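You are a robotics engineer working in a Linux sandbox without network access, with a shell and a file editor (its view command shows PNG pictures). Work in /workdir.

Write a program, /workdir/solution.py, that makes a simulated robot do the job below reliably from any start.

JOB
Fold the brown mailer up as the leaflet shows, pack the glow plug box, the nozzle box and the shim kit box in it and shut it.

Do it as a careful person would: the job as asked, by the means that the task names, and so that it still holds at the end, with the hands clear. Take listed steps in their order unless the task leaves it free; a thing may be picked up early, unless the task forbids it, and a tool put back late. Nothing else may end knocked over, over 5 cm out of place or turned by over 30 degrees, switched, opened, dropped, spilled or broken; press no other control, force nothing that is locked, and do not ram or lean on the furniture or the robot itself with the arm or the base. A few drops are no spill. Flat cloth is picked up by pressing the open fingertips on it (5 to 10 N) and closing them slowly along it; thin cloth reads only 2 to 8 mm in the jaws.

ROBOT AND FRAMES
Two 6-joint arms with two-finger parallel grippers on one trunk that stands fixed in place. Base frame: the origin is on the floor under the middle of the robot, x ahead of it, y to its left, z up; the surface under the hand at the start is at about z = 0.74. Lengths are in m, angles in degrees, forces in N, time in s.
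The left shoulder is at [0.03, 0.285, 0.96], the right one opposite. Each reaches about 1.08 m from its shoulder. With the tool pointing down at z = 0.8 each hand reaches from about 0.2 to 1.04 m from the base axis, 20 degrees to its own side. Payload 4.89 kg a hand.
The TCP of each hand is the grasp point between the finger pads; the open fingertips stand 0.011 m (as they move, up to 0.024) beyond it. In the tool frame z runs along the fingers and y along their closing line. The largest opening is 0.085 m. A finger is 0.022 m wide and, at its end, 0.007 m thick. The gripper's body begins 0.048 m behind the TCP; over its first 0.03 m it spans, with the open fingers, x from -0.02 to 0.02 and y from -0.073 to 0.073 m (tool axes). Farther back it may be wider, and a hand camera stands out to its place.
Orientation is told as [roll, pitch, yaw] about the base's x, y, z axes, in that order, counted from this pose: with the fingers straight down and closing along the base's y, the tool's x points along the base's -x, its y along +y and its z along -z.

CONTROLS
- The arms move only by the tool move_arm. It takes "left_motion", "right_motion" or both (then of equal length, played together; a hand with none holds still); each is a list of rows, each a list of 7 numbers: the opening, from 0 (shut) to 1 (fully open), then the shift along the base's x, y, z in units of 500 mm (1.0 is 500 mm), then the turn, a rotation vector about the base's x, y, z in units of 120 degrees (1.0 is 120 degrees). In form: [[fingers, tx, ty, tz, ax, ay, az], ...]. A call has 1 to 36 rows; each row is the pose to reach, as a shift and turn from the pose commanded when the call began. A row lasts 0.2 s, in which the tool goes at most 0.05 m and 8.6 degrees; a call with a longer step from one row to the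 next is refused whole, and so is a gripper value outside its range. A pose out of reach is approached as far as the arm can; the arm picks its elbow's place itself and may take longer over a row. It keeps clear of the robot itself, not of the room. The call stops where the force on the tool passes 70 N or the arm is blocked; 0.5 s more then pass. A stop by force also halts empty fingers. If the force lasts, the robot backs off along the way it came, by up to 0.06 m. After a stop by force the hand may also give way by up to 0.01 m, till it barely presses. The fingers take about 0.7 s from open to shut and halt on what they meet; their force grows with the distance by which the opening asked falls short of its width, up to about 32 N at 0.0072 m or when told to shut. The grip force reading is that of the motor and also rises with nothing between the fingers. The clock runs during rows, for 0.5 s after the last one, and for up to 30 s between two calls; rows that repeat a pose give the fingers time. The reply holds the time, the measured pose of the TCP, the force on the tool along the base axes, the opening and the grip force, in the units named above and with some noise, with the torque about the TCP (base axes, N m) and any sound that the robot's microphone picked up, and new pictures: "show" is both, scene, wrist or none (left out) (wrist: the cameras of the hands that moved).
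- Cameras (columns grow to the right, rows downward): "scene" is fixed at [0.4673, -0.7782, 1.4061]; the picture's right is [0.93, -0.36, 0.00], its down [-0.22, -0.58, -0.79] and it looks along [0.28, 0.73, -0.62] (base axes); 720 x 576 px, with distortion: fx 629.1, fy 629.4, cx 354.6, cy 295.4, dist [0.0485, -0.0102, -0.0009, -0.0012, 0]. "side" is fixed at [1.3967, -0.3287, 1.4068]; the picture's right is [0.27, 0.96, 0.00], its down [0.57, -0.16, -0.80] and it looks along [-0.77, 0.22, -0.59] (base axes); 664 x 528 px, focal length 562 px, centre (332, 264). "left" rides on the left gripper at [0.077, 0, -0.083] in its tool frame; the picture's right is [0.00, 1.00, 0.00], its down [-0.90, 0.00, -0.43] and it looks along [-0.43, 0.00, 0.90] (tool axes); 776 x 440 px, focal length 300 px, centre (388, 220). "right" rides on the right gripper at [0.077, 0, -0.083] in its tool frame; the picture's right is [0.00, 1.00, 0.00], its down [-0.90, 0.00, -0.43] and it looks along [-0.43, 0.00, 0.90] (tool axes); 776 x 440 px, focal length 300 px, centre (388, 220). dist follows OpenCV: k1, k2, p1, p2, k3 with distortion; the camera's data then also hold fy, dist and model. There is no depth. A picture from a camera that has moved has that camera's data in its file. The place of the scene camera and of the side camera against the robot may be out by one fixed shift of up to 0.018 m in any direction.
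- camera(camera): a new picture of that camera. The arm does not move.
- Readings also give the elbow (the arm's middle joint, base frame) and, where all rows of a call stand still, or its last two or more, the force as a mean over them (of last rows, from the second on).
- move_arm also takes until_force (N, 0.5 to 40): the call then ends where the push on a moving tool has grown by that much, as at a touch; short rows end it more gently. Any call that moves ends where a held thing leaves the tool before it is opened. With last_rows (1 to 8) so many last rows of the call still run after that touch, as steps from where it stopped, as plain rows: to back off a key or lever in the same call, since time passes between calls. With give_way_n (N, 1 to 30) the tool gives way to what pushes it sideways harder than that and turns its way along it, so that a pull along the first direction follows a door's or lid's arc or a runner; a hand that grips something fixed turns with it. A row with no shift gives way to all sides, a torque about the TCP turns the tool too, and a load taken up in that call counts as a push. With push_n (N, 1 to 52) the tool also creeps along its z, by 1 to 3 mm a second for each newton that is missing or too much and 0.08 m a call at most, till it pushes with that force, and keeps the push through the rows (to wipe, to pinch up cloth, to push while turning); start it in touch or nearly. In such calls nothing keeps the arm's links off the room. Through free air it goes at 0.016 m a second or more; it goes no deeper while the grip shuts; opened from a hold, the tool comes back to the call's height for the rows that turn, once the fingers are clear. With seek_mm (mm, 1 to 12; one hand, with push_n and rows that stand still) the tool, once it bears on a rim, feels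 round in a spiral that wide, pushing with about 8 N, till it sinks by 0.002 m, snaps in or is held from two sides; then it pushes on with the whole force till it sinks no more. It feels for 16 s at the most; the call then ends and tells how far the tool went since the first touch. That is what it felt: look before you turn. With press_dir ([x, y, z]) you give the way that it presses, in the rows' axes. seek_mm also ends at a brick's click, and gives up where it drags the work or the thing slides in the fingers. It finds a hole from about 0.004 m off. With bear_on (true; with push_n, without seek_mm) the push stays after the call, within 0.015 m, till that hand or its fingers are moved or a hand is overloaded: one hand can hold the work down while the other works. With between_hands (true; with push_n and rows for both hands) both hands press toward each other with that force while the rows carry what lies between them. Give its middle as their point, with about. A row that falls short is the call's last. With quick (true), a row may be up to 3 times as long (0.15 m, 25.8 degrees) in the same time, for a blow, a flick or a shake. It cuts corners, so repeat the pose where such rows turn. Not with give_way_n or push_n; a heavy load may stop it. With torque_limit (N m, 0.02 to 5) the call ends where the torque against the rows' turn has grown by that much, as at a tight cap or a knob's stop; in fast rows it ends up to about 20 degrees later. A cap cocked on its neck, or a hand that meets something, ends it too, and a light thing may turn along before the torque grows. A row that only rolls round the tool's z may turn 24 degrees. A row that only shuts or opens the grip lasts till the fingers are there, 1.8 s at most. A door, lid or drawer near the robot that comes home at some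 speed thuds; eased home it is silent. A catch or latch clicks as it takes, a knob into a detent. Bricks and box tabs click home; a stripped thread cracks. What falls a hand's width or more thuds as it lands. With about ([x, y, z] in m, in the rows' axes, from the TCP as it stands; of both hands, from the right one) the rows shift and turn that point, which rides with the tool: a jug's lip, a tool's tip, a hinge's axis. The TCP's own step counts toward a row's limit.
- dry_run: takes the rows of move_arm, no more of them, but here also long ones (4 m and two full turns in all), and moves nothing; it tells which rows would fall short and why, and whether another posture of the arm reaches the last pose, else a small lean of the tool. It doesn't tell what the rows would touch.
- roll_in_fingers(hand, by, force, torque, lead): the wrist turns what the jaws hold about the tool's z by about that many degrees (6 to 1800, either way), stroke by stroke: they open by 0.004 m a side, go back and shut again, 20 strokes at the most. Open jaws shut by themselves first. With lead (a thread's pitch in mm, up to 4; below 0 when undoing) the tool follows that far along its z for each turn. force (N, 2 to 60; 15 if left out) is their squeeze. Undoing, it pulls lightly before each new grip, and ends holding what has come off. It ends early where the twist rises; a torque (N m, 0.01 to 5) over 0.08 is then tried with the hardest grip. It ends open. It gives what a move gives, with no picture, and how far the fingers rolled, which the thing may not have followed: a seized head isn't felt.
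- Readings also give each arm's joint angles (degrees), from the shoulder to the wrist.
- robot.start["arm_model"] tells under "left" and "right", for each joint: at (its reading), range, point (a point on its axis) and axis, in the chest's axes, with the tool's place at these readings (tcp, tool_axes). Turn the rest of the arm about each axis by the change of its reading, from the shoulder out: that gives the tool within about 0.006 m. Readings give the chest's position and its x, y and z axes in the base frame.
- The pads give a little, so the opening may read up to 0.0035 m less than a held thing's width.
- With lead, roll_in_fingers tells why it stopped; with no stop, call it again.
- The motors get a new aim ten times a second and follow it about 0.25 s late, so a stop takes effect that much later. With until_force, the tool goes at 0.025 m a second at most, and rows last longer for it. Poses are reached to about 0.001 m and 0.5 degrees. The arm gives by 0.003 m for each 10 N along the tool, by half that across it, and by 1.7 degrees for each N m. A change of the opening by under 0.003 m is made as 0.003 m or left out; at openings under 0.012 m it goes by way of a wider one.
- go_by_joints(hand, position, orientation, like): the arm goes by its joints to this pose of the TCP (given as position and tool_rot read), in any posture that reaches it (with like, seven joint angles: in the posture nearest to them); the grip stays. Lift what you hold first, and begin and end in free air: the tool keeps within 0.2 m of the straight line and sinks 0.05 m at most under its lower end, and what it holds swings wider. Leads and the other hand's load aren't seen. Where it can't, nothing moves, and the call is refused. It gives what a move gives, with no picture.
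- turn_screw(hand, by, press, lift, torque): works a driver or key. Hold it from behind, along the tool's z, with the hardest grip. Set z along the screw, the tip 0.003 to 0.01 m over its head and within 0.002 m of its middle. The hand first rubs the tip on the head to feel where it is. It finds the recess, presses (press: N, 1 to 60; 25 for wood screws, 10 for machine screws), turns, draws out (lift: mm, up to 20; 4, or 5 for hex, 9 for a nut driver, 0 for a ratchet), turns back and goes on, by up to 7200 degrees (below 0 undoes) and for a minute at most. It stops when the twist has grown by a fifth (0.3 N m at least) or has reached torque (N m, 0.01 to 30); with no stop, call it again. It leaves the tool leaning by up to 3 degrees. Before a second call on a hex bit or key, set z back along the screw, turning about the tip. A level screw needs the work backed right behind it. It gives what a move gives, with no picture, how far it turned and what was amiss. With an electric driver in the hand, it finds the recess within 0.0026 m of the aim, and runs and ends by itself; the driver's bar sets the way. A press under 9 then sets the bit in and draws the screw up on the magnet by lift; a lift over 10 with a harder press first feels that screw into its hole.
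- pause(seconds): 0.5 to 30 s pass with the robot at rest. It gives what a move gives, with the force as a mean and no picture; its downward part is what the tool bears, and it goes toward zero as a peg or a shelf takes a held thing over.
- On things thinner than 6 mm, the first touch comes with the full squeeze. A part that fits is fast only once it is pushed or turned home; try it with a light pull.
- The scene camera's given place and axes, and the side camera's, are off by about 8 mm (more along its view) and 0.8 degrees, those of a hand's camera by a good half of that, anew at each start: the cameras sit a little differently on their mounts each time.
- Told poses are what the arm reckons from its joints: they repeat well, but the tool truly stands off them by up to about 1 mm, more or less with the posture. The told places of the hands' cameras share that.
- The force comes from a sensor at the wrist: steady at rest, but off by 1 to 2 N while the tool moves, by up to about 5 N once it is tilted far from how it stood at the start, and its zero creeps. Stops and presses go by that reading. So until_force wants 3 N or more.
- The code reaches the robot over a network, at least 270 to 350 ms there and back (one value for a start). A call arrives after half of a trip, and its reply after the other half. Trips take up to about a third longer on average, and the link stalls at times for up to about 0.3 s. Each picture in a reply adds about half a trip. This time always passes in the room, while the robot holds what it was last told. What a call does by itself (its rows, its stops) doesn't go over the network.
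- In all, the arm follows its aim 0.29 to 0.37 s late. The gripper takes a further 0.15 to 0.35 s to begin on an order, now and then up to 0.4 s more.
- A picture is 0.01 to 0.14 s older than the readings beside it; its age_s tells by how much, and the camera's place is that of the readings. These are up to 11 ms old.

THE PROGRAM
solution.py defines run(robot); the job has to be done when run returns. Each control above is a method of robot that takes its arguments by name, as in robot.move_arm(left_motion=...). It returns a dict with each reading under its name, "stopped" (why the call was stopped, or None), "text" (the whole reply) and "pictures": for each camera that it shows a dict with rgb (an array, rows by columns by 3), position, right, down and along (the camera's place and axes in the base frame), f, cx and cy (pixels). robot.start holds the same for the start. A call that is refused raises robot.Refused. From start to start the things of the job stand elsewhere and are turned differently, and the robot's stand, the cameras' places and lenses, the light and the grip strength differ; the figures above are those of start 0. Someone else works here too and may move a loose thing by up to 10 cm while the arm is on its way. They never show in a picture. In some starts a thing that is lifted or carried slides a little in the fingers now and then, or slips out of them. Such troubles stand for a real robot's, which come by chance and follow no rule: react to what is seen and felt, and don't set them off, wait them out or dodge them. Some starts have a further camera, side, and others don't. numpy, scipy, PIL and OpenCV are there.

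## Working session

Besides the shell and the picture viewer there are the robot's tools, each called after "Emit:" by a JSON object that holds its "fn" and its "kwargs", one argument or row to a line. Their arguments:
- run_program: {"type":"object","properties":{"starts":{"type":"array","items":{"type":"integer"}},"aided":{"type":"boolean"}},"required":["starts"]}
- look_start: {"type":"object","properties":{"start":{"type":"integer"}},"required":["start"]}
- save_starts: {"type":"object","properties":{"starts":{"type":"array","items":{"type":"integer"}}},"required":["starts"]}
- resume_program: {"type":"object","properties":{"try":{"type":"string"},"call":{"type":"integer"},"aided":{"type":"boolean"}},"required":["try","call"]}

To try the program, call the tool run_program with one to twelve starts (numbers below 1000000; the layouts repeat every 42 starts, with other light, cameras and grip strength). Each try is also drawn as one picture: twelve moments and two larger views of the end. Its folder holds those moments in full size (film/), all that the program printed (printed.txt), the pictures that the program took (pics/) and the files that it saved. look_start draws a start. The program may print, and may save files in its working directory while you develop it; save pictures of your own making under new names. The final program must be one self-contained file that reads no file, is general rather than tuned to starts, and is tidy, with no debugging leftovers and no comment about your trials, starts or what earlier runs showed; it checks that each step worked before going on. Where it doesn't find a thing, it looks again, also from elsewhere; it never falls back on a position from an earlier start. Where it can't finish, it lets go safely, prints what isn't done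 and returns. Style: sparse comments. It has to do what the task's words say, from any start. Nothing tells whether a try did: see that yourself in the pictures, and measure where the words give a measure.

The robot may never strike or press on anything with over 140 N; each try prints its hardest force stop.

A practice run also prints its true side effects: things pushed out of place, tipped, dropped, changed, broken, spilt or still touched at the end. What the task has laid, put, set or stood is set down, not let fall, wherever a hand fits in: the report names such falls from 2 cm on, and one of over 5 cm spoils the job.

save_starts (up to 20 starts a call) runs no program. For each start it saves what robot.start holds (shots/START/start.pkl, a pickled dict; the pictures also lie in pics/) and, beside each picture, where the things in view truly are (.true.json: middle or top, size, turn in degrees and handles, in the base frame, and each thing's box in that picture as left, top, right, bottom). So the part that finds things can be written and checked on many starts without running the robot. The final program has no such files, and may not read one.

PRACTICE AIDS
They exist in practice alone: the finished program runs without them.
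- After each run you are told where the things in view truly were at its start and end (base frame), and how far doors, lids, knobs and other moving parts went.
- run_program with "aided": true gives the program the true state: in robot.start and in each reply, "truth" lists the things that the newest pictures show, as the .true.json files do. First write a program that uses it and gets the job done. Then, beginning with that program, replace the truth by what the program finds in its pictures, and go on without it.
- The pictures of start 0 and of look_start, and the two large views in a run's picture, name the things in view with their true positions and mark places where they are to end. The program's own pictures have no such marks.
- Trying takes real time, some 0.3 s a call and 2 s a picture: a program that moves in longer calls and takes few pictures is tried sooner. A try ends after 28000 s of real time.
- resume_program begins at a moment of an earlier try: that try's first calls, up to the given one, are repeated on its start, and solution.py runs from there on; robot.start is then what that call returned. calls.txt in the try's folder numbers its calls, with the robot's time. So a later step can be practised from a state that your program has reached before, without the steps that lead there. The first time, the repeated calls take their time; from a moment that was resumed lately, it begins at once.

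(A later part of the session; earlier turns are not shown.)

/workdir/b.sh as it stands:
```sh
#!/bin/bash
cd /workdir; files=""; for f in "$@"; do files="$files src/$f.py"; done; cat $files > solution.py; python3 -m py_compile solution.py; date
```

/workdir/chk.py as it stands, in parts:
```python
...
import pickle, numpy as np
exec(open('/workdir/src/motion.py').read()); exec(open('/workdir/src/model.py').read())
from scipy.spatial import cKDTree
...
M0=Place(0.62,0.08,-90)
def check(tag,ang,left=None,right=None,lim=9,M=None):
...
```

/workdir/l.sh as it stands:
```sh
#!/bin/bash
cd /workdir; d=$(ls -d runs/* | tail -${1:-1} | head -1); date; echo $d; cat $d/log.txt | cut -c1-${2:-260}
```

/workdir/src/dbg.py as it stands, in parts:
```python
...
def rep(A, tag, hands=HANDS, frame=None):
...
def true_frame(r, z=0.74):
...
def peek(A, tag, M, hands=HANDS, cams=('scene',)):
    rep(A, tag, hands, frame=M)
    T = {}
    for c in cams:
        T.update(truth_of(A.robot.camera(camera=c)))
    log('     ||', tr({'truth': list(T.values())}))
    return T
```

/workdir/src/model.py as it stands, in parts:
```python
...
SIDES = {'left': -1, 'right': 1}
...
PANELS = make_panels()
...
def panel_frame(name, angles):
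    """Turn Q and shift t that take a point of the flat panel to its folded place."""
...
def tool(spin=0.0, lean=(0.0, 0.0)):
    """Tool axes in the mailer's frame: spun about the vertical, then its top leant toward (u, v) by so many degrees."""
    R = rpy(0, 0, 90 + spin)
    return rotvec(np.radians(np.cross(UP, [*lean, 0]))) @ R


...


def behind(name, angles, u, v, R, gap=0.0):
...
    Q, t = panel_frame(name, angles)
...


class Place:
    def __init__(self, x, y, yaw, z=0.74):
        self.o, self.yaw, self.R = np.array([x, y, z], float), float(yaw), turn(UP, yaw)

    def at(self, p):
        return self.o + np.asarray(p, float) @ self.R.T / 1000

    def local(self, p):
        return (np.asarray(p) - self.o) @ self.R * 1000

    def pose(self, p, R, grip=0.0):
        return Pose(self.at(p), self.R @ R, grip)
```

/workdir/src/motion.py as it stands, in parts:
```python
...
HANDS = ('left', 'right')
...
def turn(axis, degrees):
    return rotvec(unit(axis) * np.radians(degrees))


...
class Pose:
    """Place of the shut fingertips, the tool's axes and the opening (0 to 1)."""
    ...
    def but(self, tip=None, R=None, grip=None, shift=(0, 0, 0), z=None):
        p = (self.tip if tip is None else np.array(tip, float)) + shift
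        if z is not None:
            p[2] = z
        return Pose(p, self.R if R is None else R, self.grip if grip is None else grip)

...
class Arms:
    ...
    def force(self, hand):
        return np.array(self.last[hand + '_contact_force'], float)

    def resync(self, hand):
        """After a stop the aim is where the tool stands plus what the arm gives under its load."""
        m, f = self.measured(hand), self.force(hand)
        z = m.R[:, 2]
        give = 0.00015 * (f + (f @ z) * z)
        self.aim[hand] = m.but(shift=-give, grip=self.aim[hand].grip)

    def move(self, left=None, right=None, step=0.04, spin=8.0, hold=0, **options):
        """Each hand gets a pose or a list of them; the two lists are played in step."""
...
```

```bash
cd /workdir
python3 - <<'E'
s=open('src/model.py').read()
a=s.index('def behind'); b=s.index('class Place')
s=s[:a]+'''FINGERS = np.array([(x * a, y * b, -h) for a in (-1, 0, 1) for b in (-1, 0, 1) for x, y, hs in
                    ((11, 5.5, np.arange(0, 38)), (7.5, 12.5, np.arange(7, 42))) for h in hs])


def behind(name, angles, u, v, R, gap=0.0):
    """Place of the shut fingertips under (u, v) of a panel when the fingers just touch its outside."""
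    Q, t = panel_frame(name, angles)
    points = FINGERS @ R.T @ Q + [u, v, 0]
    outline = np.array(PANELS[name][3])
    under = np.all((points[:, :2] >= outline.min(0)) & (points[:, :2] <= outline.max(0)), axis=1)
    return Q @ [u, v, -points[under, 2].max() - gap] + t


'''+s[b:]
open('src/model.py','w').write(s)
E
cat > t2.py <<'E'
from chk import *
M=M0
H=M.pose((-25,14,2.8),tool(0,(-8,15)),0)
for a in (0,45,90,128):
    R=tool(0,(0,0)) if a<=45 else tool(0,(8,-12))
    t=np.radians(a)
    p=(35,-56.5-72*np.cos(t)-11,72*np.sin(t)+1) if a<=45 else behind('front',{'front':a},40,-56.5-44/np.sin(t),R)
    check('lift%d'%(a),{'front':a},H,M.pose(p,R))
print('pinch')
for sp in (90,-90):
  check('pinchR %d'%sp,{'front':90},None,M.pose((40,-56.5,35),tool(sp),0.03))
  check('pinchL %d'%sp,{'front':90},M.pose((-40,-56.5,35),tool(sp),0.03))
  check('tiltR %d'%sp,{'front':65},None,M.pose((40,-56.5-15,32),tool(sp,(0,-25)),0.03))
print('back')
for sp in (0,-90,90):
 for a in (0,30,60,85,110,132):
    H=M.pose((30,-5,2.8),tool(0,(10,-8)),0) if a<=85 else M.pose((190,10,2.8),tool(90,(25,0)),0)
    ang={'front':82,'back':max(a,8),'lid':5}
    R=tool(sp,(-np.interp(a,[0,60],[60,50]),np.interp(a,[0,90],[0,10])))
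    check('sp%d push%d'%(sp,a),ang,M.pose(behind('flap',ang,-66,256,R),R),H)
E
python3 t2.py
```

```text
lift0 |L el87 w79 r11 pad/floor:-1 |R el102 w90 r36 pad/front:-1 |arms cam/conn:49
lift45 |L el87 w79 r11 pad/floor:-1 |R el98 w90 r34 pad/front:-1 |arms cam/conn:45
lift90 |L el87 w79 r11 pad/floor:-1 |R el105 w89 r31 pad/front:-0 |arms cam/link:25
lift128 |L el87 w79 r11 pad/floor:-1 |R el99 w89 r30 pad/front:-0 |arms cam/link:18
pinch
pinchR 90 |R el91 w90 r-59 pad/front:-0 link/front:3
pinchL 90 |L el109 w90 r108 pad/front:-0 link/front:3
tiltR 90 |R el107 w105 r-55 pad/front:-1 link/front:3
pinchR -90 |R el91 w90 r121 pad/front:-0 link/front:3
pinchL -90 |L el109 w90 r-72 pad/front:-0 link/front:3
tiltR -90 |R el107 w105 r125 pad/front:-1 link/front:3
back
sp0 push0 |L el59 w31 r-13 pad/flap:5 backing/flap:-0 link/table:5 link/lid:9 |R el94 w85 r28 pad/floor:-1 |arms cam/link:212
sp0 push30 |L el60 w36 r-12 pad/flap:4 backing/flap:-0 link/flap:7 |R el94 w85 r28 pad/floor:-1 |arms cam/link:210
sp0 push60 |L el72 w41 r-12 pad/flap:-0 backing/flap:0 link/flap:6 |R el94 w85 r28 pad/floor:-1 |arms pad/conn:156
sp0 push85 |L el86 w42 r-14 pad/flap:-0 link/flap:8 |R el94 w85 r28 pad/floor:-1 |arms pad/conn:115
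sp0 push110 |L el102 w42 r-15 pad/flap:-0 |R el107 w65 r-83 pad/right top:5 pad/right inner:-1 |arms pad/conn:254
sp0 push132 |L el115 w42 r-16 pad/flap:-0 backing/flap:1 |R el107 w65 r-83 pad/right top:5 pad/right inner:-1 |arms pad/conn:254
sp-90 push0 |L el59 w31 r-103 pad/flap:-0 backing/flap:1 link/left wing:2 cam/table:-17 |R el94 w85 r28 pad/floor:-1 |arms link/link:234
sp-90 push30 |L el61 w36 r-102 pad/flap:0 backing/flap:-1 link/flap:2 |R el94 w85 r28 pad/floor:-1 |arms backing/conn:214
sp-90 push60 |L el72 w41 r-102 pad/flap:4 backing/flap:-0 link/flap:1 |R el94 w85 r28 pad/floor:-1 |arms pad/conn:160
sp-90 push85 |L el86 w42 r-104 pad/flap:5 backing/flap:-0 link/flap:9 |R el94 w85 r28 pad/floor:-1 |arms pad/conn:115
sp-90 push110 |L el102 w42 r-105 pad/flap:1 backing/flap:-0 |R el107 w65 r-83 pad/right top:5 pad/right inner:-1 |arms pad/conn:253
sp-90 push132 |L el115 w42 r-106 pad/lid:9 pad/flap:-0 backing/flap:2 |R el107 w65 r-83 pad/right top:5 pad/right inner:-1 |arms pad/conn:252
sp90 push0 |L el59 w31 r77 pad/flap:-0 backing/flap:1 link/left wing:2 |R el94 w85 r28 pad/floor:-1 |arms link/link:234
sp90 push30 |L el61 w36 r78 pad/flap:0 backing/flap:-1 link/flap:2 |R el94 w85 r28 pad/floor:-1 |arms backing/conn:214
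sp90 push60 |L el72 w41 r78 pad/flap:4 backing/flap:-0 link/flap:1 |R el94 w85 r28 pad/floor:-1 |arms pad/conn:160
sp90 push85 |L el86 w42 r76 pad/flap:5 backing/flap:-0 link/flap:9 |R el94 w85 r28 pad/floor:-1 |arms pad/conn:115
sp90 push110 |L el102 w42 r75 pad/flap:1 backing/flap:-0 |R el107 w65 r-83 pad/right top:5 pad/right inner:-1 |arms pad/conn:253
sp90 push132 |L el115 w42 r74 pad/lid:9 pad/flap:-0 backing/flap:2 |R el107 w65 r-83 pad/right top:5 pad/right inner:-1 |arms pad/conn:252
```

```bash
cd /workdir; cat > src/fold.py <<'E'


class Folder:
    def __init__(self, arms, place):
        self.arms, self.place, self.angles = arms, place, {}

    def go(self, **options):
        return self.arms.move(**options)

    def at(self, p, R, grip=0.0):
        return self.place.pose(p, R, grip)

    def way(self, d):
        return self.place.R @ np.asarray(d, float)

    def note(self, tag, hands=HANDS, cams=('scene',)):
        return peek(self.arms, tag, self.place, hands, cams)

    def over(self, hand, pose, z):
        """The way to a pose by the height z."""
        now = self.arms.aim[hand]
        return [now.but(z=max(z, now.tip[2])), pose.but(z=max(z, pose.tip[2])), pose]

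    def press(self, hand, force, pull=0.22):
        self.go(**{hand: [self.arms.aim[hand]] * 8}, push_n=force, bear_on=True, press_dir=[-pull, 0, -1])

    def hold_down(self, hand, p, R, force, pull=0.22):
        pose = self.at((*p, 8), R)
        self.go(**{hand: self.over(hand, pose.but(shift=(0, 0, 0.02)), 0.86)})
        self.go(**{hand: pose}, step=0.008)
        self.press(hand, force, pull)

    def pry_front(self):
        A = self.arms
        start = self.at((35, -145, 1.5), tool())
        self.go(right=self.over('right', start.but(shift=(0, 0, 0.015)), 0.78))
        self.go(right=start, step=0.007)
        self.go(right=[A.aim['right']] * 8, push_n=14, press_dir=self.way([0, 1, -0.25]).tolist())
        rep(A, 'preload', frame=self.place)
        start = A.aim['right']
        arc = np.radians(np.arange(2, 41, 2))
        self.go(right=[start.but(shift=self.way([0, 0.071 * (1 - np.cos(a)), 0.071 * np.sin(a)])) for a in arc], hold=1)
        rep(A, 'pried', frame=self.place)
        return np.linalg.norm(A.force('right')) > 2.5

    def fold_front(self):
        A = self.arms
        self.go(right=self.at((35, -145, 120), tool()))
        self.hold_down('left', (-30, 14), tool(0, (-10, 15)), 40, 0.4)
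        for attempt in range(6):
            if self.pry_front():
                break
            self.go(right=A.aim['right'].but(shift=self.way([0, -0.04, 0])))
        R = tool(0, (8, -12))
        way = [self.at(behind('front', {'front': a}, 40, -56.5 - 44 / np.sin(np.radians(a)), R), R) for a in (60, 75, 90, 105, 118, 128)]
        self.go(right=way, step=0.01, hold=2)
        self.note('bent')
        self.go(right=self.at((40, -115, 50), R), step=0.02)
        self.note('front')

    def pinch(self, hand):
        s = SIDES[hand]
        pose = self.at((42 * s, -56.5, 35), tool(90 * s), 0.55)
        self.go(**{hand: self.over(hand, pose.but(shift=self.way([0, -0.006, 0.05])), 0.86)})
        self.go(**{hand: pose.but(shift=self.way([0, -0.006, 0]))}, step=0.02)
        self.go(**{hand: [pose.but(grip=0.3), pose.but(grip=0.15), pose.but(grip=0)]}, hold=3)
        return self.arms.aim[hand]

    def let_go(self, hand):
        pose = self.arms.aim[hand].but(grip=0.5)
        self.go(**{hand: [pose] * 4 + [pose.but(shift=-0.06 * pose.R[:, 2])]}, step=0.02)

    def turned(self, pose, point, axis, degrees):
        Q, c = turn(self.way(axis), degrees), self.place.at(point)
        return Pose(c + Q @ (pose.tip - c), Q @ pose.R, pose.grip)

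    def fold_back(self):
        A = self.arms

        def push(a):
            R = tool(90, (-np.interp(a, [0, 60], [60, 50]), np.interp(a, [0, 90], [0, 10])))
            return self.at(behind('flap', {'back': a}, -66, 256, R), R)

        under = self.at((-62, 256, 16), tool(90, (-60, 0)))
        outside = under.but(shift=self.way([-0.05, 0, 0.01]))
        self.go(left=self.over('left', outside, 0.88))
        grip = self.pinch('right')
        self.note('pinched')
        self.go(right=[self.turned(grip, (0, -56.5, 0), (1, 0, 0), a) for a in (8, 16, 24)], spin=4)
        self.note('tilted')
        self.go(left=under, step=0.02)
        self.go(right=[self.turned(grip, (0, -56.5, 0), (1, 0, 0), a) for a in (16, 12)], spin=4)
        self.let_go('right')
        self.note('on finger')
        self.hold_down('right', (30, -5), tool(0, (10, -8)), 20)
        self.note('held')
        self.go(left=[push(a) for a in range(15, 91, 5)], step=0.02)
        self.note('90')
        self.go(left=[push(a) for a in range(85, 29, -5)], step=0.02)
        self.note('released')
        self.hold_down('right', (190, 10), tool(90, (25, 0)), 20)
        self.go(left=[push(a) for a in range(35, 136, 5)], step=0.02)
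        self.note('135')
        self.go(left=[push(a) for a in range(130, 69, -5)], step=0.02)
        self.note('back')
E
cat > src/e8.py <<'E'


def run(robot):
    F = Folder(Arms(robot), true_frame(robot.start))
    F.fold_front()
    F.fold_back()
E
./b.sh motion model dbg fold e8
```

```text
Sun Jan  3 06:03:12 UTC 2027
```

Emit:
{"fn": "run_program", "kwargs": {
  "starts": [2],
  "aided": true
}}

```text
start 2: the program ran to its end; ended at 87 s after 38 calls; force stops 0; side effects: pk mailer right inner is still touched; picture: runs/017_start2/film.png
truly, at the start (base frame, m): brown mailer middle [0.675, -0.012, 0.741], turned -89.0 degrees; glow plug box middle [0.867, 0.306, 0.748], turned -140.0 degrees; brown mailer inside top [0.679, -0.012, 0.743], turned -89.0 degrees; nozzle box middle [0.775, -0.348, 0.748], turned -82.0 degrees; shim kit box middle [0.614, -0.314, 0.748], turned 80.0 degrees; brown mailer left front ear middle [0.581, 0.106, 0.741], turned to -0.0 degrees (shut 90.0, open 0.0); brown mailer left inner wall middle [0.67, 0.202, 0.741], turned to 0.0 degrees (shut 90.0, open 0.0); brown mailer left wall top middle [0.671, 0.163, 0.741], turned to 0.0 degrees (shut 90.0, open 0.0); brown mailer left outer wall middle [0.672, 0.123, 0.741], turned to -0.0 degrees (shut 90.0, open 0.0); brown mailer right inner wall middle [0.68, -0.226, 0.741], turned to 0.0 degrees (shut 90.0, open 0.0); brown mailer right wall top middle [0.679, -0.187, 0.741], turned to 0.0 degrees (shut 90.0, open 0.0); brown mailer front wall middle [0.582, -0.014, 0.741], turned to -0.0 degrees (shut 90.0, open 0.0); brown mailer right outer wall middle [0.678, -0.147, 0.741], turned to -0.0 degrees (shut 90.0, open 0.0); brown mailer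 left back ear middle [0.764, 0.11, 0.741], turned to 0.0 degrees (shut 90.0, open 0.0); brown mailer right front ear middle [0.586, -0.134, 0.741], turned to -0.0 degrees (shut 90.0, open 0.0); brown mailer right back ear middle [0.769, -0.13, 0.741], turned to 0.0 degrees (shut 90.0, open 0.0)
truly, at the end (base frame, m): brown mailer middle [0.671, -0.018, 0.742], turned -89.0 degrees; glow plug box middle [0.867, 0.306, 0.748], turned -140.0 degrees; brown mailer inside top [0.675, -0.018, 0.743], turned -89.0 degrees; nozzle box middle [0.775, -0.348, 0.748], turned -82.0 degrees; shim kit box middle [0.614, -0.314, 0.748], turned 80.0 degrees; brown mailer right wall top middle [0.676, -0.193, 0.741], turned to -0.2 degrees (shut 90.0, open 0.0); brown mailer right inner wall middle [0.677, -0.232, 0.741], turned to 0.2 degrees (shut 90.0, open 0.0); brown mailer right outer wall middle [0.675, -0.153, 0.742], turned to -0.0 degrees (shut 90.0, open 0.0); brown mailer right back ear middle [0.766, -0.136, 0.742], turned to 0.1 degrees (shut 90.0, open 0.0); brown mailer right front ear middle [0.584, -0.14, 0.751], turned to -0.0 degrees (shut 90.0, open 0.0); brown mailer right lid wing middle [0.858, -0.128, 0.742], turned to 0.0 degrees (shut 90.0, open 0.0); brown mailer left lid wing middle [0.852, 0.1, 0.742], turned to 0.0 degrees (shut 90.0, open 0.0); brown mailer left back ear middle [0.76, 0.104, 0.742], turned to 0.0 degrees (shut 90.0, open 0.0); brown mailer back wall middle [0.764, -0.016, 0.742], turned to 0.0 degrees (shut 90.0, open 0.0); brown mailer lid middle [0.856, -0.014, 0.742], turned to -0.0 degrees (shut 90.0, open 0.0); brown mailer front wall middle [0.58, -0.02, 0.751], turned to 15.4 degrees (shut 90.0, open 0.0)
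truly, parts that move: brown mailer left front ear turns from 90 (shut) to 0 (open) degrees: -0 at the start, -0 to -0 on the way, 0 at the end; brown mailer left inner wall turns from 90 (shut) to 0 (open) degrees: 0 at the start, 0 to 0 on the way, 0 at the end; brown mailer left wall top turns from 90 (shut) to 0 (open) degrees: 0 at the start, 0 to 0 on the way, 0 at the end; brown mailer left outer wall turns from 90 (shut) to 0 (open) degrees: -0 at the start, -0 to -0 on the way, 0 at the end; brown mailer right inner wall turns from 90 (shut) to 0 (open) degrees: 0 at the start, 0 to 0.2 on the way, 0.2 at the end; brown mailer right wall top turns from 90 (shut) to 0 (open) degrees: 0 at the start, -0.2 to 0 on the way, -0.2 at the end; brown mailer front wall turns from 90 (shut) to 0 (open) degrees: -0 at the start, -0 to 39.4 on the way, 15.4 at the end; brown mailer right outer wall turns from 90 (shut) to 0 (open) degrees: -0 at the start, -0 to 0.2 on the way, -0 at the end
```

```bash
cd /workdir; ./l.sh 1 150
```

```text
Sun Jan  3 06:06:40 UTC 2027
runs/017_start2
preload t=16 L[-30.3  12.3   4. ] F[-3.5  8.9 39.4] w0.0 R[  35.2 -140.7    0.2] F[  0.2 -13.8   4.4] w0.0
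pried t=21 L[-30.2  12.4   4. ] F[-3.5  9.2 39.2] w0.0 R[  35.3 -124.2   46.8] F[  1.3 -13.9   5.9] w0.0
bent t=25 L[-31.3  14.1   3.9] F[-5.1 12.2 39.1] w0.0 R[ 40.1 -26.7  51.4] F[-0.3 -0.1  0.4] w0.0
     || F=15 | M [0.68, -0.012, 0.741] -87 t0
front t=28 L[-31.3  14.1   3.9] F[-5.2 11.9 39.4] w0.0 R[  40.4 -114.5   49.5] F[-0.1  0.8  0.3] w0.0
     || F=15 | M [0.68, -0.012, 0.741] -87 t0
pinched t=41 L[-113.2  251.1   18. ] F[ 0.2  1.8 -2.2] w0.0 R[ 41.8 -56.4  34.3] F[ 0.3 -0.5 -0.2] w0.0
     || F=15 | M [0.674, -0.012, 0.742] -87 t0
tilted t=44 L[-113.2  251.    18. ] F[ 0.9  1.7 -1.7] w0.0 R[ 41.7 -70.7  32. ] F[-0.2  0.3  0.2] w0.0
     || F=15 | M [0.674, -0.012, 0.742] -87 t0
on finger t=50 L[-63.6 251.8  11.3] F[-1.5  1.5  5. ] w0.0 R[ 41.6 -76.5  92.7] F[-0.5  0.2  0. ] w42.2
     || F=15 | M [0.672, -0.018, 0.742] -89 t0
held t=59 L[-63.6 251.8  11.4] F[-0.9  2.5  4.6] w0.0 R[29.3 -5.7  4. ] F[ 0.   1.4 19.6] w0.0
     || F=15 | M [0.672, -0.018, 0.741] -89 t0
90 t=64 L[-66.8  64.3 192.3] F[ 1.3  2.3 -0.9] w0.0 R[29.3 -5.7  4. ] F[ 0.5  0.8 20.1] w0.0
     || F=15 | M [0.672, -0.018, 0.741] -89 t0
released t=67 L[-66.7 236.3  71. ] F[ 0.3  1.7 -1.1] w0.0 R[29.3 -5.7  4. ] F[ 0.6  0.6 20.2] w0.0
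     || F=15 | M [0.672, -0.018, 0.741] -89 t0
135 t=83 L[-66.7 -82.1 142.8] F[ 1.   0.8 -1.4] w0.0 R[189.7   9.7   6.9] F[-2.3  1.7 20.6] w0.0
     || F=15 | M [0.671, -0.018, 0.742] -89 t0
back t=86 L[-66.6 136.6 174.7] F[ 0.9  0.8 -2. ] w0.0 R[189.7   9.7   6.9] F[-1.9  1.5 21.1] w0.0
     || F=15 | M [0.671, -0.018, 0.742] -89 t0
```

```bash
cd /workdir; python3 - <<'E'
s=open('src/fold.py').read()
a=s.index("        for attempt in range(6):"); b=s.index("    def pinch")
s=s[:a]+'''        for attempt in range(6):
            held = self.pry_front()
            self.go(right=A.aim['right'].but(shift=self.way([0, -0.04, 0.004])))
            if held:
                break

        def push(a):
            R = tool(0, (np.interp(a, [20, 90], [0, 8]), -np.interp(a, [20, 90], [42, 15])))
            return self.at(behind('front', {'front': a}, 40, -56.5 - np.interp(a, [20, 50], [66, 56]), R), R)

        under = self.at((40, -128, 9), tool(0, (0, -42)))
        self.go(right=under.but(shift=self.way([0, -0.035, 0.012])))
        self.go(right=[under.but(shift=self.way([0, -0.025, 0])), under], step=0.01)
        self.go(right=[push(a) for a in np.arange(28, 129, 5)], step=0.01, hold=2)
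        self.note('bent')
        self.go(right=[push(a) for a in np.arange(118, 60, -10)], step=0.02)
        self.note('front')

'''+s[b:]
s=s.replace("np.arange(2, 41, 2)","np.arange(2, 47, 2)").replace("0.071 * (1 - np.cos(a)), 0.071 * np.sin(a)","0.069 * (1 - np.cos(a)), 0.071 * np.sin(a)")
open('src/fold.py','w').write(s)
E
cat > src/e8.py <<'E'


def run(robot):
    F = Folder(Arms(robot), true_frame(robot.start))
    F.fold_front()
    if F.note('x')['brown mailer front wall']['now'] > 60:
        F.fold_back()
E
./b.sh motion model dbg fold e8
```

```text
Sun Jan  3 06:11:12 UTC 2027
```

Emit:
{"fn": "run_program", "kwargs": {
  "starts": [2],
  "aided": true
}}

```text
start 2: the program ran to its end; ended at 95 s after 42 calls; force stops 0; side effects: pk mailer right inner is still touched; picture: runs/018_start2/film.png
truly, at the start (base frame, m): brown mailer middle [0.675, -0.012, 0.741], turned -89.0 degrees; glow plug box middle [0.867, 0.306, 0.748], turned -140.0 degrees; brown mailer inside top [0.679, -0.012, 0.743], turned -89.0 degrees; nozzle box middle [0.775, -0.348, 0.748], turned -82.0 degrees; shim kit box middle [0.614, -0.314, 0.748], turned 80.0 degrees; brown mailer left front ear middle [0.581, 0.106, 0.741], turned to -0.0 degrees (shut 90.0, open 0.0); brown mailer left inner wall middle [0.67, 0.202, 0.741], turned to 0.0 degrees (shut 90.0, open 0.0); brown mailer left wall top middle [0.671, 0.163, 0.741], turned to 0.0 degrees (shut 90.0, open 0.0); brown mailer left outer wall middle [0.672, 0.123, 0.741], turned to -0.0 degrees (shut 90.0, open 0.0); brown mailer right inner wall middle [0.68, -0.226, 0.741], turned to 0.0 degrees (shut 90.0, open 0.0); brown mailer right wall top middle [0.679, -0.187, 0.741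], turned to 0.0 degrees (shut 90.0, open 0.0); brown mailer front wall middle [0.582, -0.014, 0.741], turned to -0.0 degrees (shut 90.0, open 0.0); brown mailer right outer wall middle [0.678, -0.147, 0.741], turned to -0.0 degrees (shut 90.0, open 0.0); brown mailer left back ear middle [0.764, 0.11, 0.741], turned to 0.0 degrees (shut 90.0, open 0.0); brown mailer right front ear middle [0.586, -0.134, 0.741], turned to -0.0 degrees (shut 90.0, open 0.0); brown mailer right back ear middle [0.769, -0.13, 0.741], turned to 0.0 degrees (shut 90.0, open 0.0)
truly, at the end (base frame, m): brown mailer middle [0.675, -0.019, 0.742], turned -91.0 degrees; glow plug box middle [0.867, 0.306, 0.748], turned -140.0 degrees; brown mailer inside top [0.679, -0.019, 0.743], turned -91.0 degrees; nozzle box middle [0.775, -0.348, 0.748], turned -82.0 degrees; shim kit box middle [0.614, -0.314, 0.748], turned 80.0 degrees; brown mailer right wall top middle [0.672, -0.194, 0.741], turned to -0.2 degrees (shut 90.0, open 0.0); brown mailer right inner wall middle [0.671, -0.233, 0.741], turned to 0.2 degrees (shut 90.0, open 0.0); brown mailer right outer wall middle [0.673, -0.154, 0.742], turned to -0.0 degrees (shut 90.0, open 0.0); brown mailer right back ear middle [0.764, -0.141, 0.742], turned to 0.0 degrees (shut 90.0, open 0.0); brown mailer right front ear middle [0.602, -0.138, 0.774], turned to -0.0 degrees (shut 90.0, open 0.0); brown mailer right lid wing middle [0.857, -0.136, 0.742], turned to 0.0 degrees (shut 90.0, open 0.0); brown mailer left back ear middle [0.768, 0.1, 0.742], turned to 0.0 degrees (shut 90.0, open 0.0); brown mailer left lid wing middle [0.86, 0.092, 0.742], turned to 0.0 degrees (shut 90.0, open 0.0); brown mailer back wall middle [0.768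, -0.02, 0.742], turned to 0.0 degrees (shut 90.0, open 0.0); brown mailer front wall middle [0.604, -0.018, 0.775], turned to 66.6 degrees (shut 90.0, open 0.0); brown mailer lid middle [0.859, -0.022, 0.742], turned to -0.0 degrees (shut 90.0, open 0.0)
truly, parts that move: brown mailer left front ear turns from 90 (shut) to 0 (open) degrees: -0 at the start, -0 to -0 on the way, 0 at the end; brown mailer left inner wall turns from 90 (shut) to 0 (open) degrees: 0 at the start, 0 to 0 on the way, -0 at the end; brown mailer left wall top turns from 90 (shut) to 0 (open) degrees: 0 at the start, 0 to 0 on the way, 0 at the end; brown mailer left outer wall turns from 90 (shut) to 0 (open) degrees: -0 at the start, -0 to -0 on the way, 0 at the end; brown mailer right inner wall turns from 90 (shut) to 0 (open) degrees: 0 at the start, 0 to 0.2 on the way, 0.2 at the end; brown mailer right wall top turns from 90 (shut) to 0 (open) degrees: 0 at the start, -0.2 to 0 on the way, -0.2 at the end; brown mailer front wall turns from 90 (shut) to 0 (open) degrees: -0 at the start, -0 to 126.9 on the way, 66.6 at the end; brown mailer right outer wall turns from 90 (shut) to 0 (open) degrees: -0 at the start, -0 to -0 on the way, -0 at the end
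```

```bash
cd /workdir; ./l.sh 1 150
```

```text
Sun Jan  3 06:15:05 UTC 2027
runs/018_start2
preload t=16 L[-29.7  12.8   3.9] F[-3.4  8.4 39.4] w0.0 R[  35.6 -140.6    0.2] F[  0.3 -13.4   4.4] w0.0
pried t=22 L[-29.7  12.8   3.9] F[-3.5  9.4 38.6] w0.0 R[  35.7 -118.5   52.7] F[  1.7 -12.7   7.5] w0.0
bent t=33 L[-29.6  12.7   3.9] F[-3.5  7.9 40. ] w0.0 R[ 40.1 -28.9  52. ] F[-0.1 -2.4  0.6] w0.0
     || F=127 | M [0.675, -0.012, 0.741] -89 t0
front t=36 L[-29.6  12.6   3.9] F[-3.6  7.9 40.4] w0.0 R[ 40.6 -89.2  49. ] F[-0.5  0.6  0.4] w0.0
     || F=68 | M [0.675, -0.012, 0.741] -89 t0
x t=36 L[-29.6  12.6   3.9] F[-3.6  7.9 40.4] w0.0 R[ 40.6 -89.2  49. ] F[-0.5  0.6  0.4] w0.0
     || F=68 | M [0.675, -0.012, 0.741] -89 t0
pinched t=51 L[-113.7  250.5   17.9] F[ 0.4  0.5 -1.5] w0.0 R[ 42.4 -55.8  37.3] F[0.9 0.3 4.6] w2.9
     || F=90 | M [0.676, -0.016, 0.741] -89 t0
tilted t=53 L[-113.7  250.4   17.9] F[ 0.5  0.4 -1.2] w0.0 R[ 42.2 -71.1  34.2] F[-0.7 -0.5  5.3] w2.9
     || F=66 | M [0.676, -0.016, 0.742] -89 t0
on finger t=60 L[-63.8 250.5   8.8] F[0.3 2.2 1.8] w0.0 R[ 42.7 -76.6  93.1] F[-0.3  0.1 -0.7] w42.9
     || F=67 | M [0.675, -0.019, 0.742] -91 t0
held t=68 L[-63.9 250.3   8.7] F[1.  2.3 1.1] w0.0 R[29.8 -6.5  4. ] F[ 0.1  0.7 19.7] w0.0
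     || F=67 | M [0.675, -0.019, 0.741] -91 t0
90 t=73 L[-67.7  63.9 193. ] F[ 1.   0.7 -1.1] w0.0 R[29.8 -6.5  4. ] F[ 0.2  1.  19.2] w0.0
     || F=67 | M [0.675, -0.019, 0.741] -91 t0
released t=77 L[-67.6 235.8  71. ] F[ 0.4  1.3 -1.9] w0.0 R[29.8 -6.5  4. ] F[ 0.2  0.5 20.1] w0.0
     || F=67 | M [0.675, -0.019, 0.741] -91 t0
135 t=91 L[-67.9 -82.5 142.5] F[ 0.4  1.5 -0.7] w0.0 R[190.2  10.2   7. ] F[ 0.1  0.8 20.8] w0.0
     || F=67 | M [0.675, -0.019, 0.742] -91 t0
back t=95 L[-67.6 135.7 174.8] F[ 0.8  0.6 -1.4] w0.0 R[190.2  10.2   7. ] F[ 0.6  0.9 20.8] w0.0
     || F=67 | M [0.675, -0.019, 0.742] -91 t0
```

```bash
cd /workdir; tail -n +14 runs/013_start2/log.txt | cut -c1-130; grep -n "" runs/018_start2/calls.txt | sed -n 10,30p
```

```text
rel t=32 L[-35.  -39.6  -1.9] F[-1.4  7.7 33.4] w71.7 R[  50.8 -156.8   53.2] F[-0.3  0.4  0.1] w0.0 || F=18 | M [0.675, -0.012, 0
under t=39 R[  59.3 -119.4    9.2] F[-0.9 -0.7  0.9] w0.0 || F=25 | M [0.675, -0.012, 0.741] -88 t0
push60 t=42 R[ 59.5 -95.4  43.8] F[-0.6 -2.3 -2.1] w0.0 || F=61 | M [0.675, -0.012, 0.741] -88 t0
rel t=45 R[  59.5 -116.9   12.4] F[-0.5  0.1  0.7] w0.0 || F=30 | M [0.675, -0.012, 0.741] -88 t0
push90 t=50 R[ 59.2 -69.3  55.4] F[-1.1 -3.8 -1.5] w0.0 || F=89 | M [0.675, -0.012, 0.741] -88 t0
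rel t=52 R[  59.4 -108.4   30. ] F[-0.8  0.2  0.3] w0.0 || F=46 | M [0.675, -0.012, 0.741] -88 t0
push105 t=57 R[ 59.4 -55.3  53.4] F[-0.1 -3.5 -0.1] w0.0 || F=104 | M [0.675, -0.012, 0.741] -88 t0
rel t=60 R[ 60.  -98.7  41.9] F[-0.5 -0.3  0.6] w0.0 || F=58 | M [0.675, -0.012, 0.741] -88 t0
push120 t=65 R[ 59.2 -43.9  51.2] F[  1.3 -13.1   7.9] w0.0 || F=114 | M [0.676, -0.012, 0.741] -87 t0
rel t=68 R[ 59.2 -86.7  49.2] F[-0.2 -0.4  0.2] w0.0 || F=70 | M [0.676, -0.012, 0.741] -87 t0
F=70 | M [0.676, -0.012, 0.741] -87 t0
F=70 | M [0.675, -0.012, 0.741] -87 t0
10:10 25.8 s move_arm
11:11 27.7 s move_arm
12:12 33.4 s move_arm
13:13 33.7 s camera
14:14 36.1 s move_arm
15:15 36.4 s camera
16:16 36.8 s camera
17:17 41.7 s move_arm
18:18 46.5 s move_arm
19:19 48.0 s move_arm
20:20 50.9 s move_arm
21:21 51.2 s camera
22:22 53.4 s move_arm
23:23 53.7 s camera
24:24 55.4 s move_arm
25:25 56.9 s move_arm
26:26 60.0 s move_arm
27:27 60.3 s camera
28:28 64.5 s move_arm
29:29 66.0 s move_arm
30:30 68.5 s move_arm
```

View /workdir/runs/018_start2/film.png

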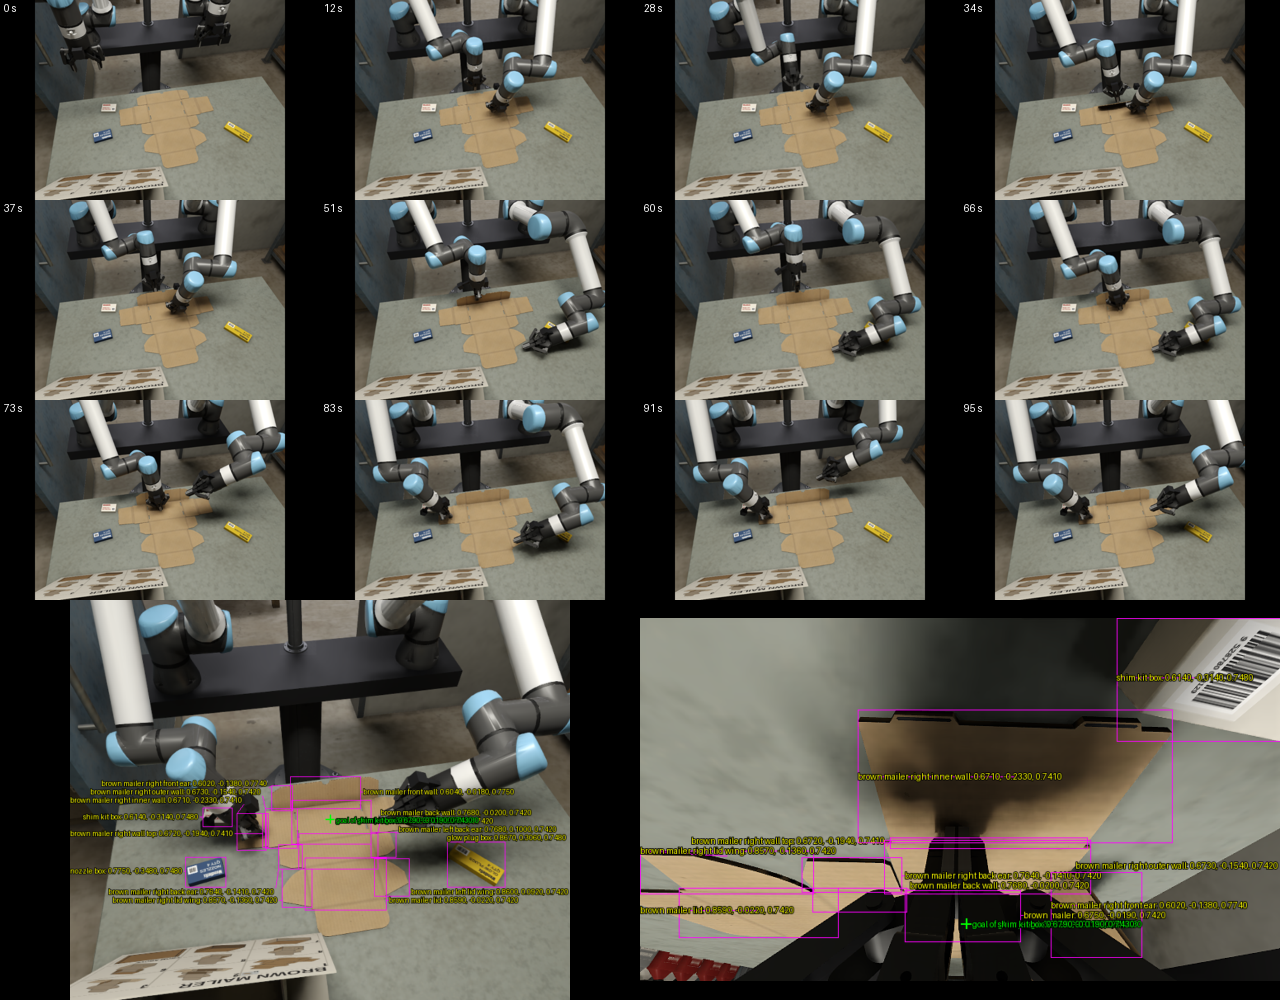

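```bash
cd /workdir
cat > src/e9.py <<'E'


def run(robot):
    F = Folder(Arms(robot), Place(0.675, -0.012, -88.7))
    A = F.arms
    A.aim['left'].grip = A.aim['right'].grip = 0
    A.resync('left')
    F.hold_down('left', (-150, 20), tool(-90, (-25, 0)), 20)

    def push(a):
        R = tool(0, (8, -np.interp(a, [90, 170], [15, 0])))
        return F.at(behind('front', {'front': a}, 40, -56.5 - 56, R), R)

    for top, wait in ((127, 0), (127, 20), (145, 0), (160, 0), (160, 20), (172, 0), (178, 0)):
        A.move(right=[push(a) for a in list(np.arange(65, top, 7)) + [top]], step=0.012, hold=1)
        F.note('top%d' % top, ['right'])
        if wait:
            A.last = robot.pause(seconds=wait)
            rep(A, 'waited', ['right'], frame=F.place)
        A.move(right=[push(a) for a in np.arange(top, 50, -10)], step=0.02, hold=2)
        F.note('rest', ['right'])
    A.last = robot.pause(seconds=30)
    F.note('later', ['right'])
E
./b.sh motion model dbg fold e9
```

```text
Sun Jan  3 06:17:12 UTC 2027
```

Emit:
{"fn": "resume_program", "kwargs": {
  "try": "018_start2",
  "call": 14,
  "aided": true
}}

```text
start 2: the program ran to its end; ended at 177 s after 35 calls; force stops 0; side effects: pk mailer left side is still touched; picture: runs/019_start2/film.png
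truly, at the start (base frame, m): brown mailer middle [0.675, -0.012, 0.741], turned -89.0 degrees; glow plug box middle [0.867, 0.306, 0.748], turned -140.0 degrees; brown mailer inside top [0.679, -0.012, 0.743], turned -89.0 degrees; nozzle box middle [0.775, -0.348, 0.748], turned -82.0 degrees; shim kit box middle [0.614, -0.314, 0.748], turned 80.0 degrees; brown mailer left front ear middle [0.581, 0.106, 0.741], turned to -0.0 degrees (shut 90.0, open 0.0); brown mailer left inner wall middle [0.67, 0.202, 0.741], turned to 0.0 degrees (shut 90.0, open 0.0); brown mailer left wall top middle [0.671, 0.163, 0.741], turned to 0.0 degrees (shut 90.0, open 0.0); brown mailer left outer wall middle [0.672, 0.123, 0.741], turned to -0.0 degrees (shut 90.0, open 0.0); brown mailer right inner wall middle [0.68, -0.226, 0.741], turned to 0.0 degrees (shut 90.0, open 0.0); brown mailer right wall top middle [0.679, -0.187, 0.741], turned to 0.0 degrees (shut 90.0, open 0.0); brown mailer front wall middle [0.582, -0.014, 0.741], turned to -0.0 degrees (shut 90.0, open 0.0); brown mailer right outer wall middle [0.678, -0.147, 0.741], turned to -0.0 degrees (shut 90.0, open 0.0); brown mailer left back ear middle [0.764, 0.11, 0.741], turned to 0.0 degrees (shut 90.0, open 0.0); brown mailer right front ear middle [0.586, -0.134, 0.741], turned to -0.0 degrees (shut 90.0, open 0.0); brown mailer right back ear middle [0.769, -0.13, 0.741], turned to 0.0 degrees (shut 90.0, open 0.0)
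truly, at the end (base frame, m): brown mailer middle [0.696, -0.013, 0.742], turned -81.0 degrees; glow plug box middle [0.867, 0.306, 0.748], turned -140.0 degrees; brown mailer inside top [0.7, -0.012, 0.743], turned -81.0 degrees; nozzle box middle [0.775, -0.348, 0.748], turned -82.0 degrees; shim kit box middle [0.614, -0.314, 0.748], turned 80.0 degrees; brown mailer left wall top middle [0.667, 0.16, 0.742], turned to 1.2 degrees (shut 90.0, open 0.0); brown mailer left outer wall middle [0.674, 0.121, 0.741], turned to -0.0 degrees (shut 90.0, open 0.0); brown mailer left inner wall middle [0.661, 0.198, 0.742], turned to -0.0 degrees (shut 90.0, open 0.0); brown mailer front wall middle [0.64, -0.022, 0.778], turned to 90.3 degrees (shut 90.0, open 0.0); brown mailer left back ear middle [0.766, 0.121, 0.742], turned to 1.0 degrees (shut 90.0, open 0.0); brown mailer left front ear middle [0.613, 0.094, 0.777], turned to -19.1 degrees (shut 90.0, open 0.0); brown mailer right front ear middle [0.652, -0.14, 0.777], turned to -19.1 degrees (shut 90.0, open 0.0); brown mailer left lid wing middle [0.858, 0.13, 0.742], turned to 0.9 degrees (shut 90.0, open 0.0); brown mailer back wall middle [0.788, 0.003, 0.742], turned to 0.0 degrees (shut 90.0, open 0.0); brown mailer right outer wall middle [0.718, -0.146, 0.742], turned to 0.1 degrees (shut 90.0, open 0.0); brown mailer right wall top middle [0.725, -0.185, 0.742], turned to 0.0 degrees (shut 90.0, open 0.0)
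truly, parts that move: brown mailer left front ear turns from 90 (shut) to 0 (open) degrees: -0 at the start, -33.7 to -0 on the way, -19.1 at the end; brown mailer left inner wall turns from 90 (shut) to 0 (open) degrees: 0 at the start, 0 to 0 on the way, -0 at the end; brown mailer left wall top turns from 90 (shut) to 0 (open) degrees: 0 at the start, 0 to 1.2 on the way, 1.2 at the end; brown mailer left outer wall turns from 90 (shut) to 0 (open) degrees: -0 at the start, -0 to -0 on the way, -0 at the end; brown mailer right inner wall turns from 90 (shut) to 0 (open) degrees: 0 at the start, 0 to 0 on the way, 0 at the end; brown mailer right wall top turns from 90 (shut) to 0 (open) degrees: 0 at the start, 0 to 0 on the way, 0 at the end; brown mailer front wall turns from 90 (shut) to 0 (open) degrees: -0 at the start, -0 to 152.1 on the way, 90.3 at the end; brown mailer right outer wall turns from 90 (shut) to 0 (open) degrees: -0 at the start, -0 to 0.1 on the way, 0.1 at the end
```

```bash
cd /workdir; ./l.sh 1 150
```

```text
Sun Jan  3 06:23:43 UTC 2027
runs/019_start2
top127 t=48 R[ 39.5 -31.   51.9] F[-1.  -2.3  1. ] w0.0
     || F=122 Lbe=1 | M [0.679, -0.013, 0.742] -86 t0
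rest t=51 R[  39.4 -102.4   38. ] F[-0.2  0.7  0.6] w0.0
     || F=68 Lbe=1 Lwing=1 | M [0.679, -0.013, 0.742] -86 t0
top127 t=55 R[ 39.8 -31.1  52. ] F[-0.7 -2.1  1.5] w0.0
     || F=122 Lbe=1 Lwing=1 | M [0.68, -0.013, 0.742] -86 t0
waited t=76 R[ 39.8 -31.1  52.1] F[-0.5 -1.7  1.4] w0.0
rest t=79 R[  39.9 -102.3   38.2] F[-0.4  0.6  0.4] w0.0
     || F=69 Lbe=1 Lwing=1 | M [0.68, -0.013, 0.742] -86 t0
top145 t=83 R[ 39.4 -15.8  41.3] F[-1.  -3.8  4.5] w0.0
     || F=138 Lfe=-4 Lbe=1 Rfe=-4 | M [0.681, -0.013, 0.742] -86 t0
rest t=88 R[  39.6 -104.2   36. ] F[-0.2  0.7  0.4] w0.0
     || F=76 Lfe=-1 Lbe=1 Lwing=1 Rfe=-1 | M [0.681, -0.013, 0.742] -86 t0
top160 t=92 R[38.8 -6.5 36.1] F[-0.6 -9.  21.8] w0.0
     || F=145 Lfe=-16 Lbe=1 Rfe=-15 | M [0.686, -0.013, 0.741] -84 t0
rest t=96 R[  39.1 -100.1   40.9] F[-0.1  0.5  0.4] w0.0
     || F=82 Lfe=-6 Lbe=1 Lwing=1 Rfe=-6 | M [0.686, -0.013, 0.742] -84 t0
top160 t=101 R[38.4 -7.  33.3] F[-0.8 -8.  16.7] w0.0
     || F=145 Lfe=-17 Lbe=1 Rfe=-17 | M [0.688, -0.013, 0.741] -83 t0
waited t=122 R[38.4 -5.2 30.4] F[-2.1 -2.1 10.9] w0.0
rest t=126 R[ 39.2 -99.8  41. ] F[-0.5  0.7  0.5] w0.0
     || F=88 Lfe=-13 Lbe=1 Lwing=1 Rfe=-13 | M [0.688, -0.013, 0.742] -83 t0
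top172 t=131 R[38.4 -0.8 28.5] F[-0.7 -9.  33.3] w0.0
     || F=150 Lfe=-29 Lbe=1 Rfe=-29 | M [0.692, -0.013, 0.741] -82 t0
rest t=135 R[  39.4 -107.3   33.2] F[-0.5  0.8  0.3] w0.0
     || F=89 Lfe=-15 Lbe=1 Lwing=1 Rfe=-15 | M [0.692, -0.013, 0.742] -82 t0
top178 t=140 R[38.5  0.3 24.9] F[  2.3 -10.4  39.2] w0.0
     || F=152 Lfe=-34 Lbe=1 Ltop=1 Rfe=-34 | M [0.696, -0.013, 0.741] -81 t0
rest t=145 R[  39.6 -101.8   38.9] F[0.  0.3 0.3] w0.0
     || F=90 Lfe=-19 Lbe=1 Ltop=1 Lwing=1 Rfe=-19 | M [0.696, -0.013, 0.742] -81 t0
later t=176 R[  39.6 -101.8   39. ] F[-0.2  0.4  0.4] w0.0
     || F=90 Lfe=-19 Lbe=1 Ltop=1 Lwing=1 Rfe=-19 | M [0.696, -0.013, 0.742] -81 t0
```

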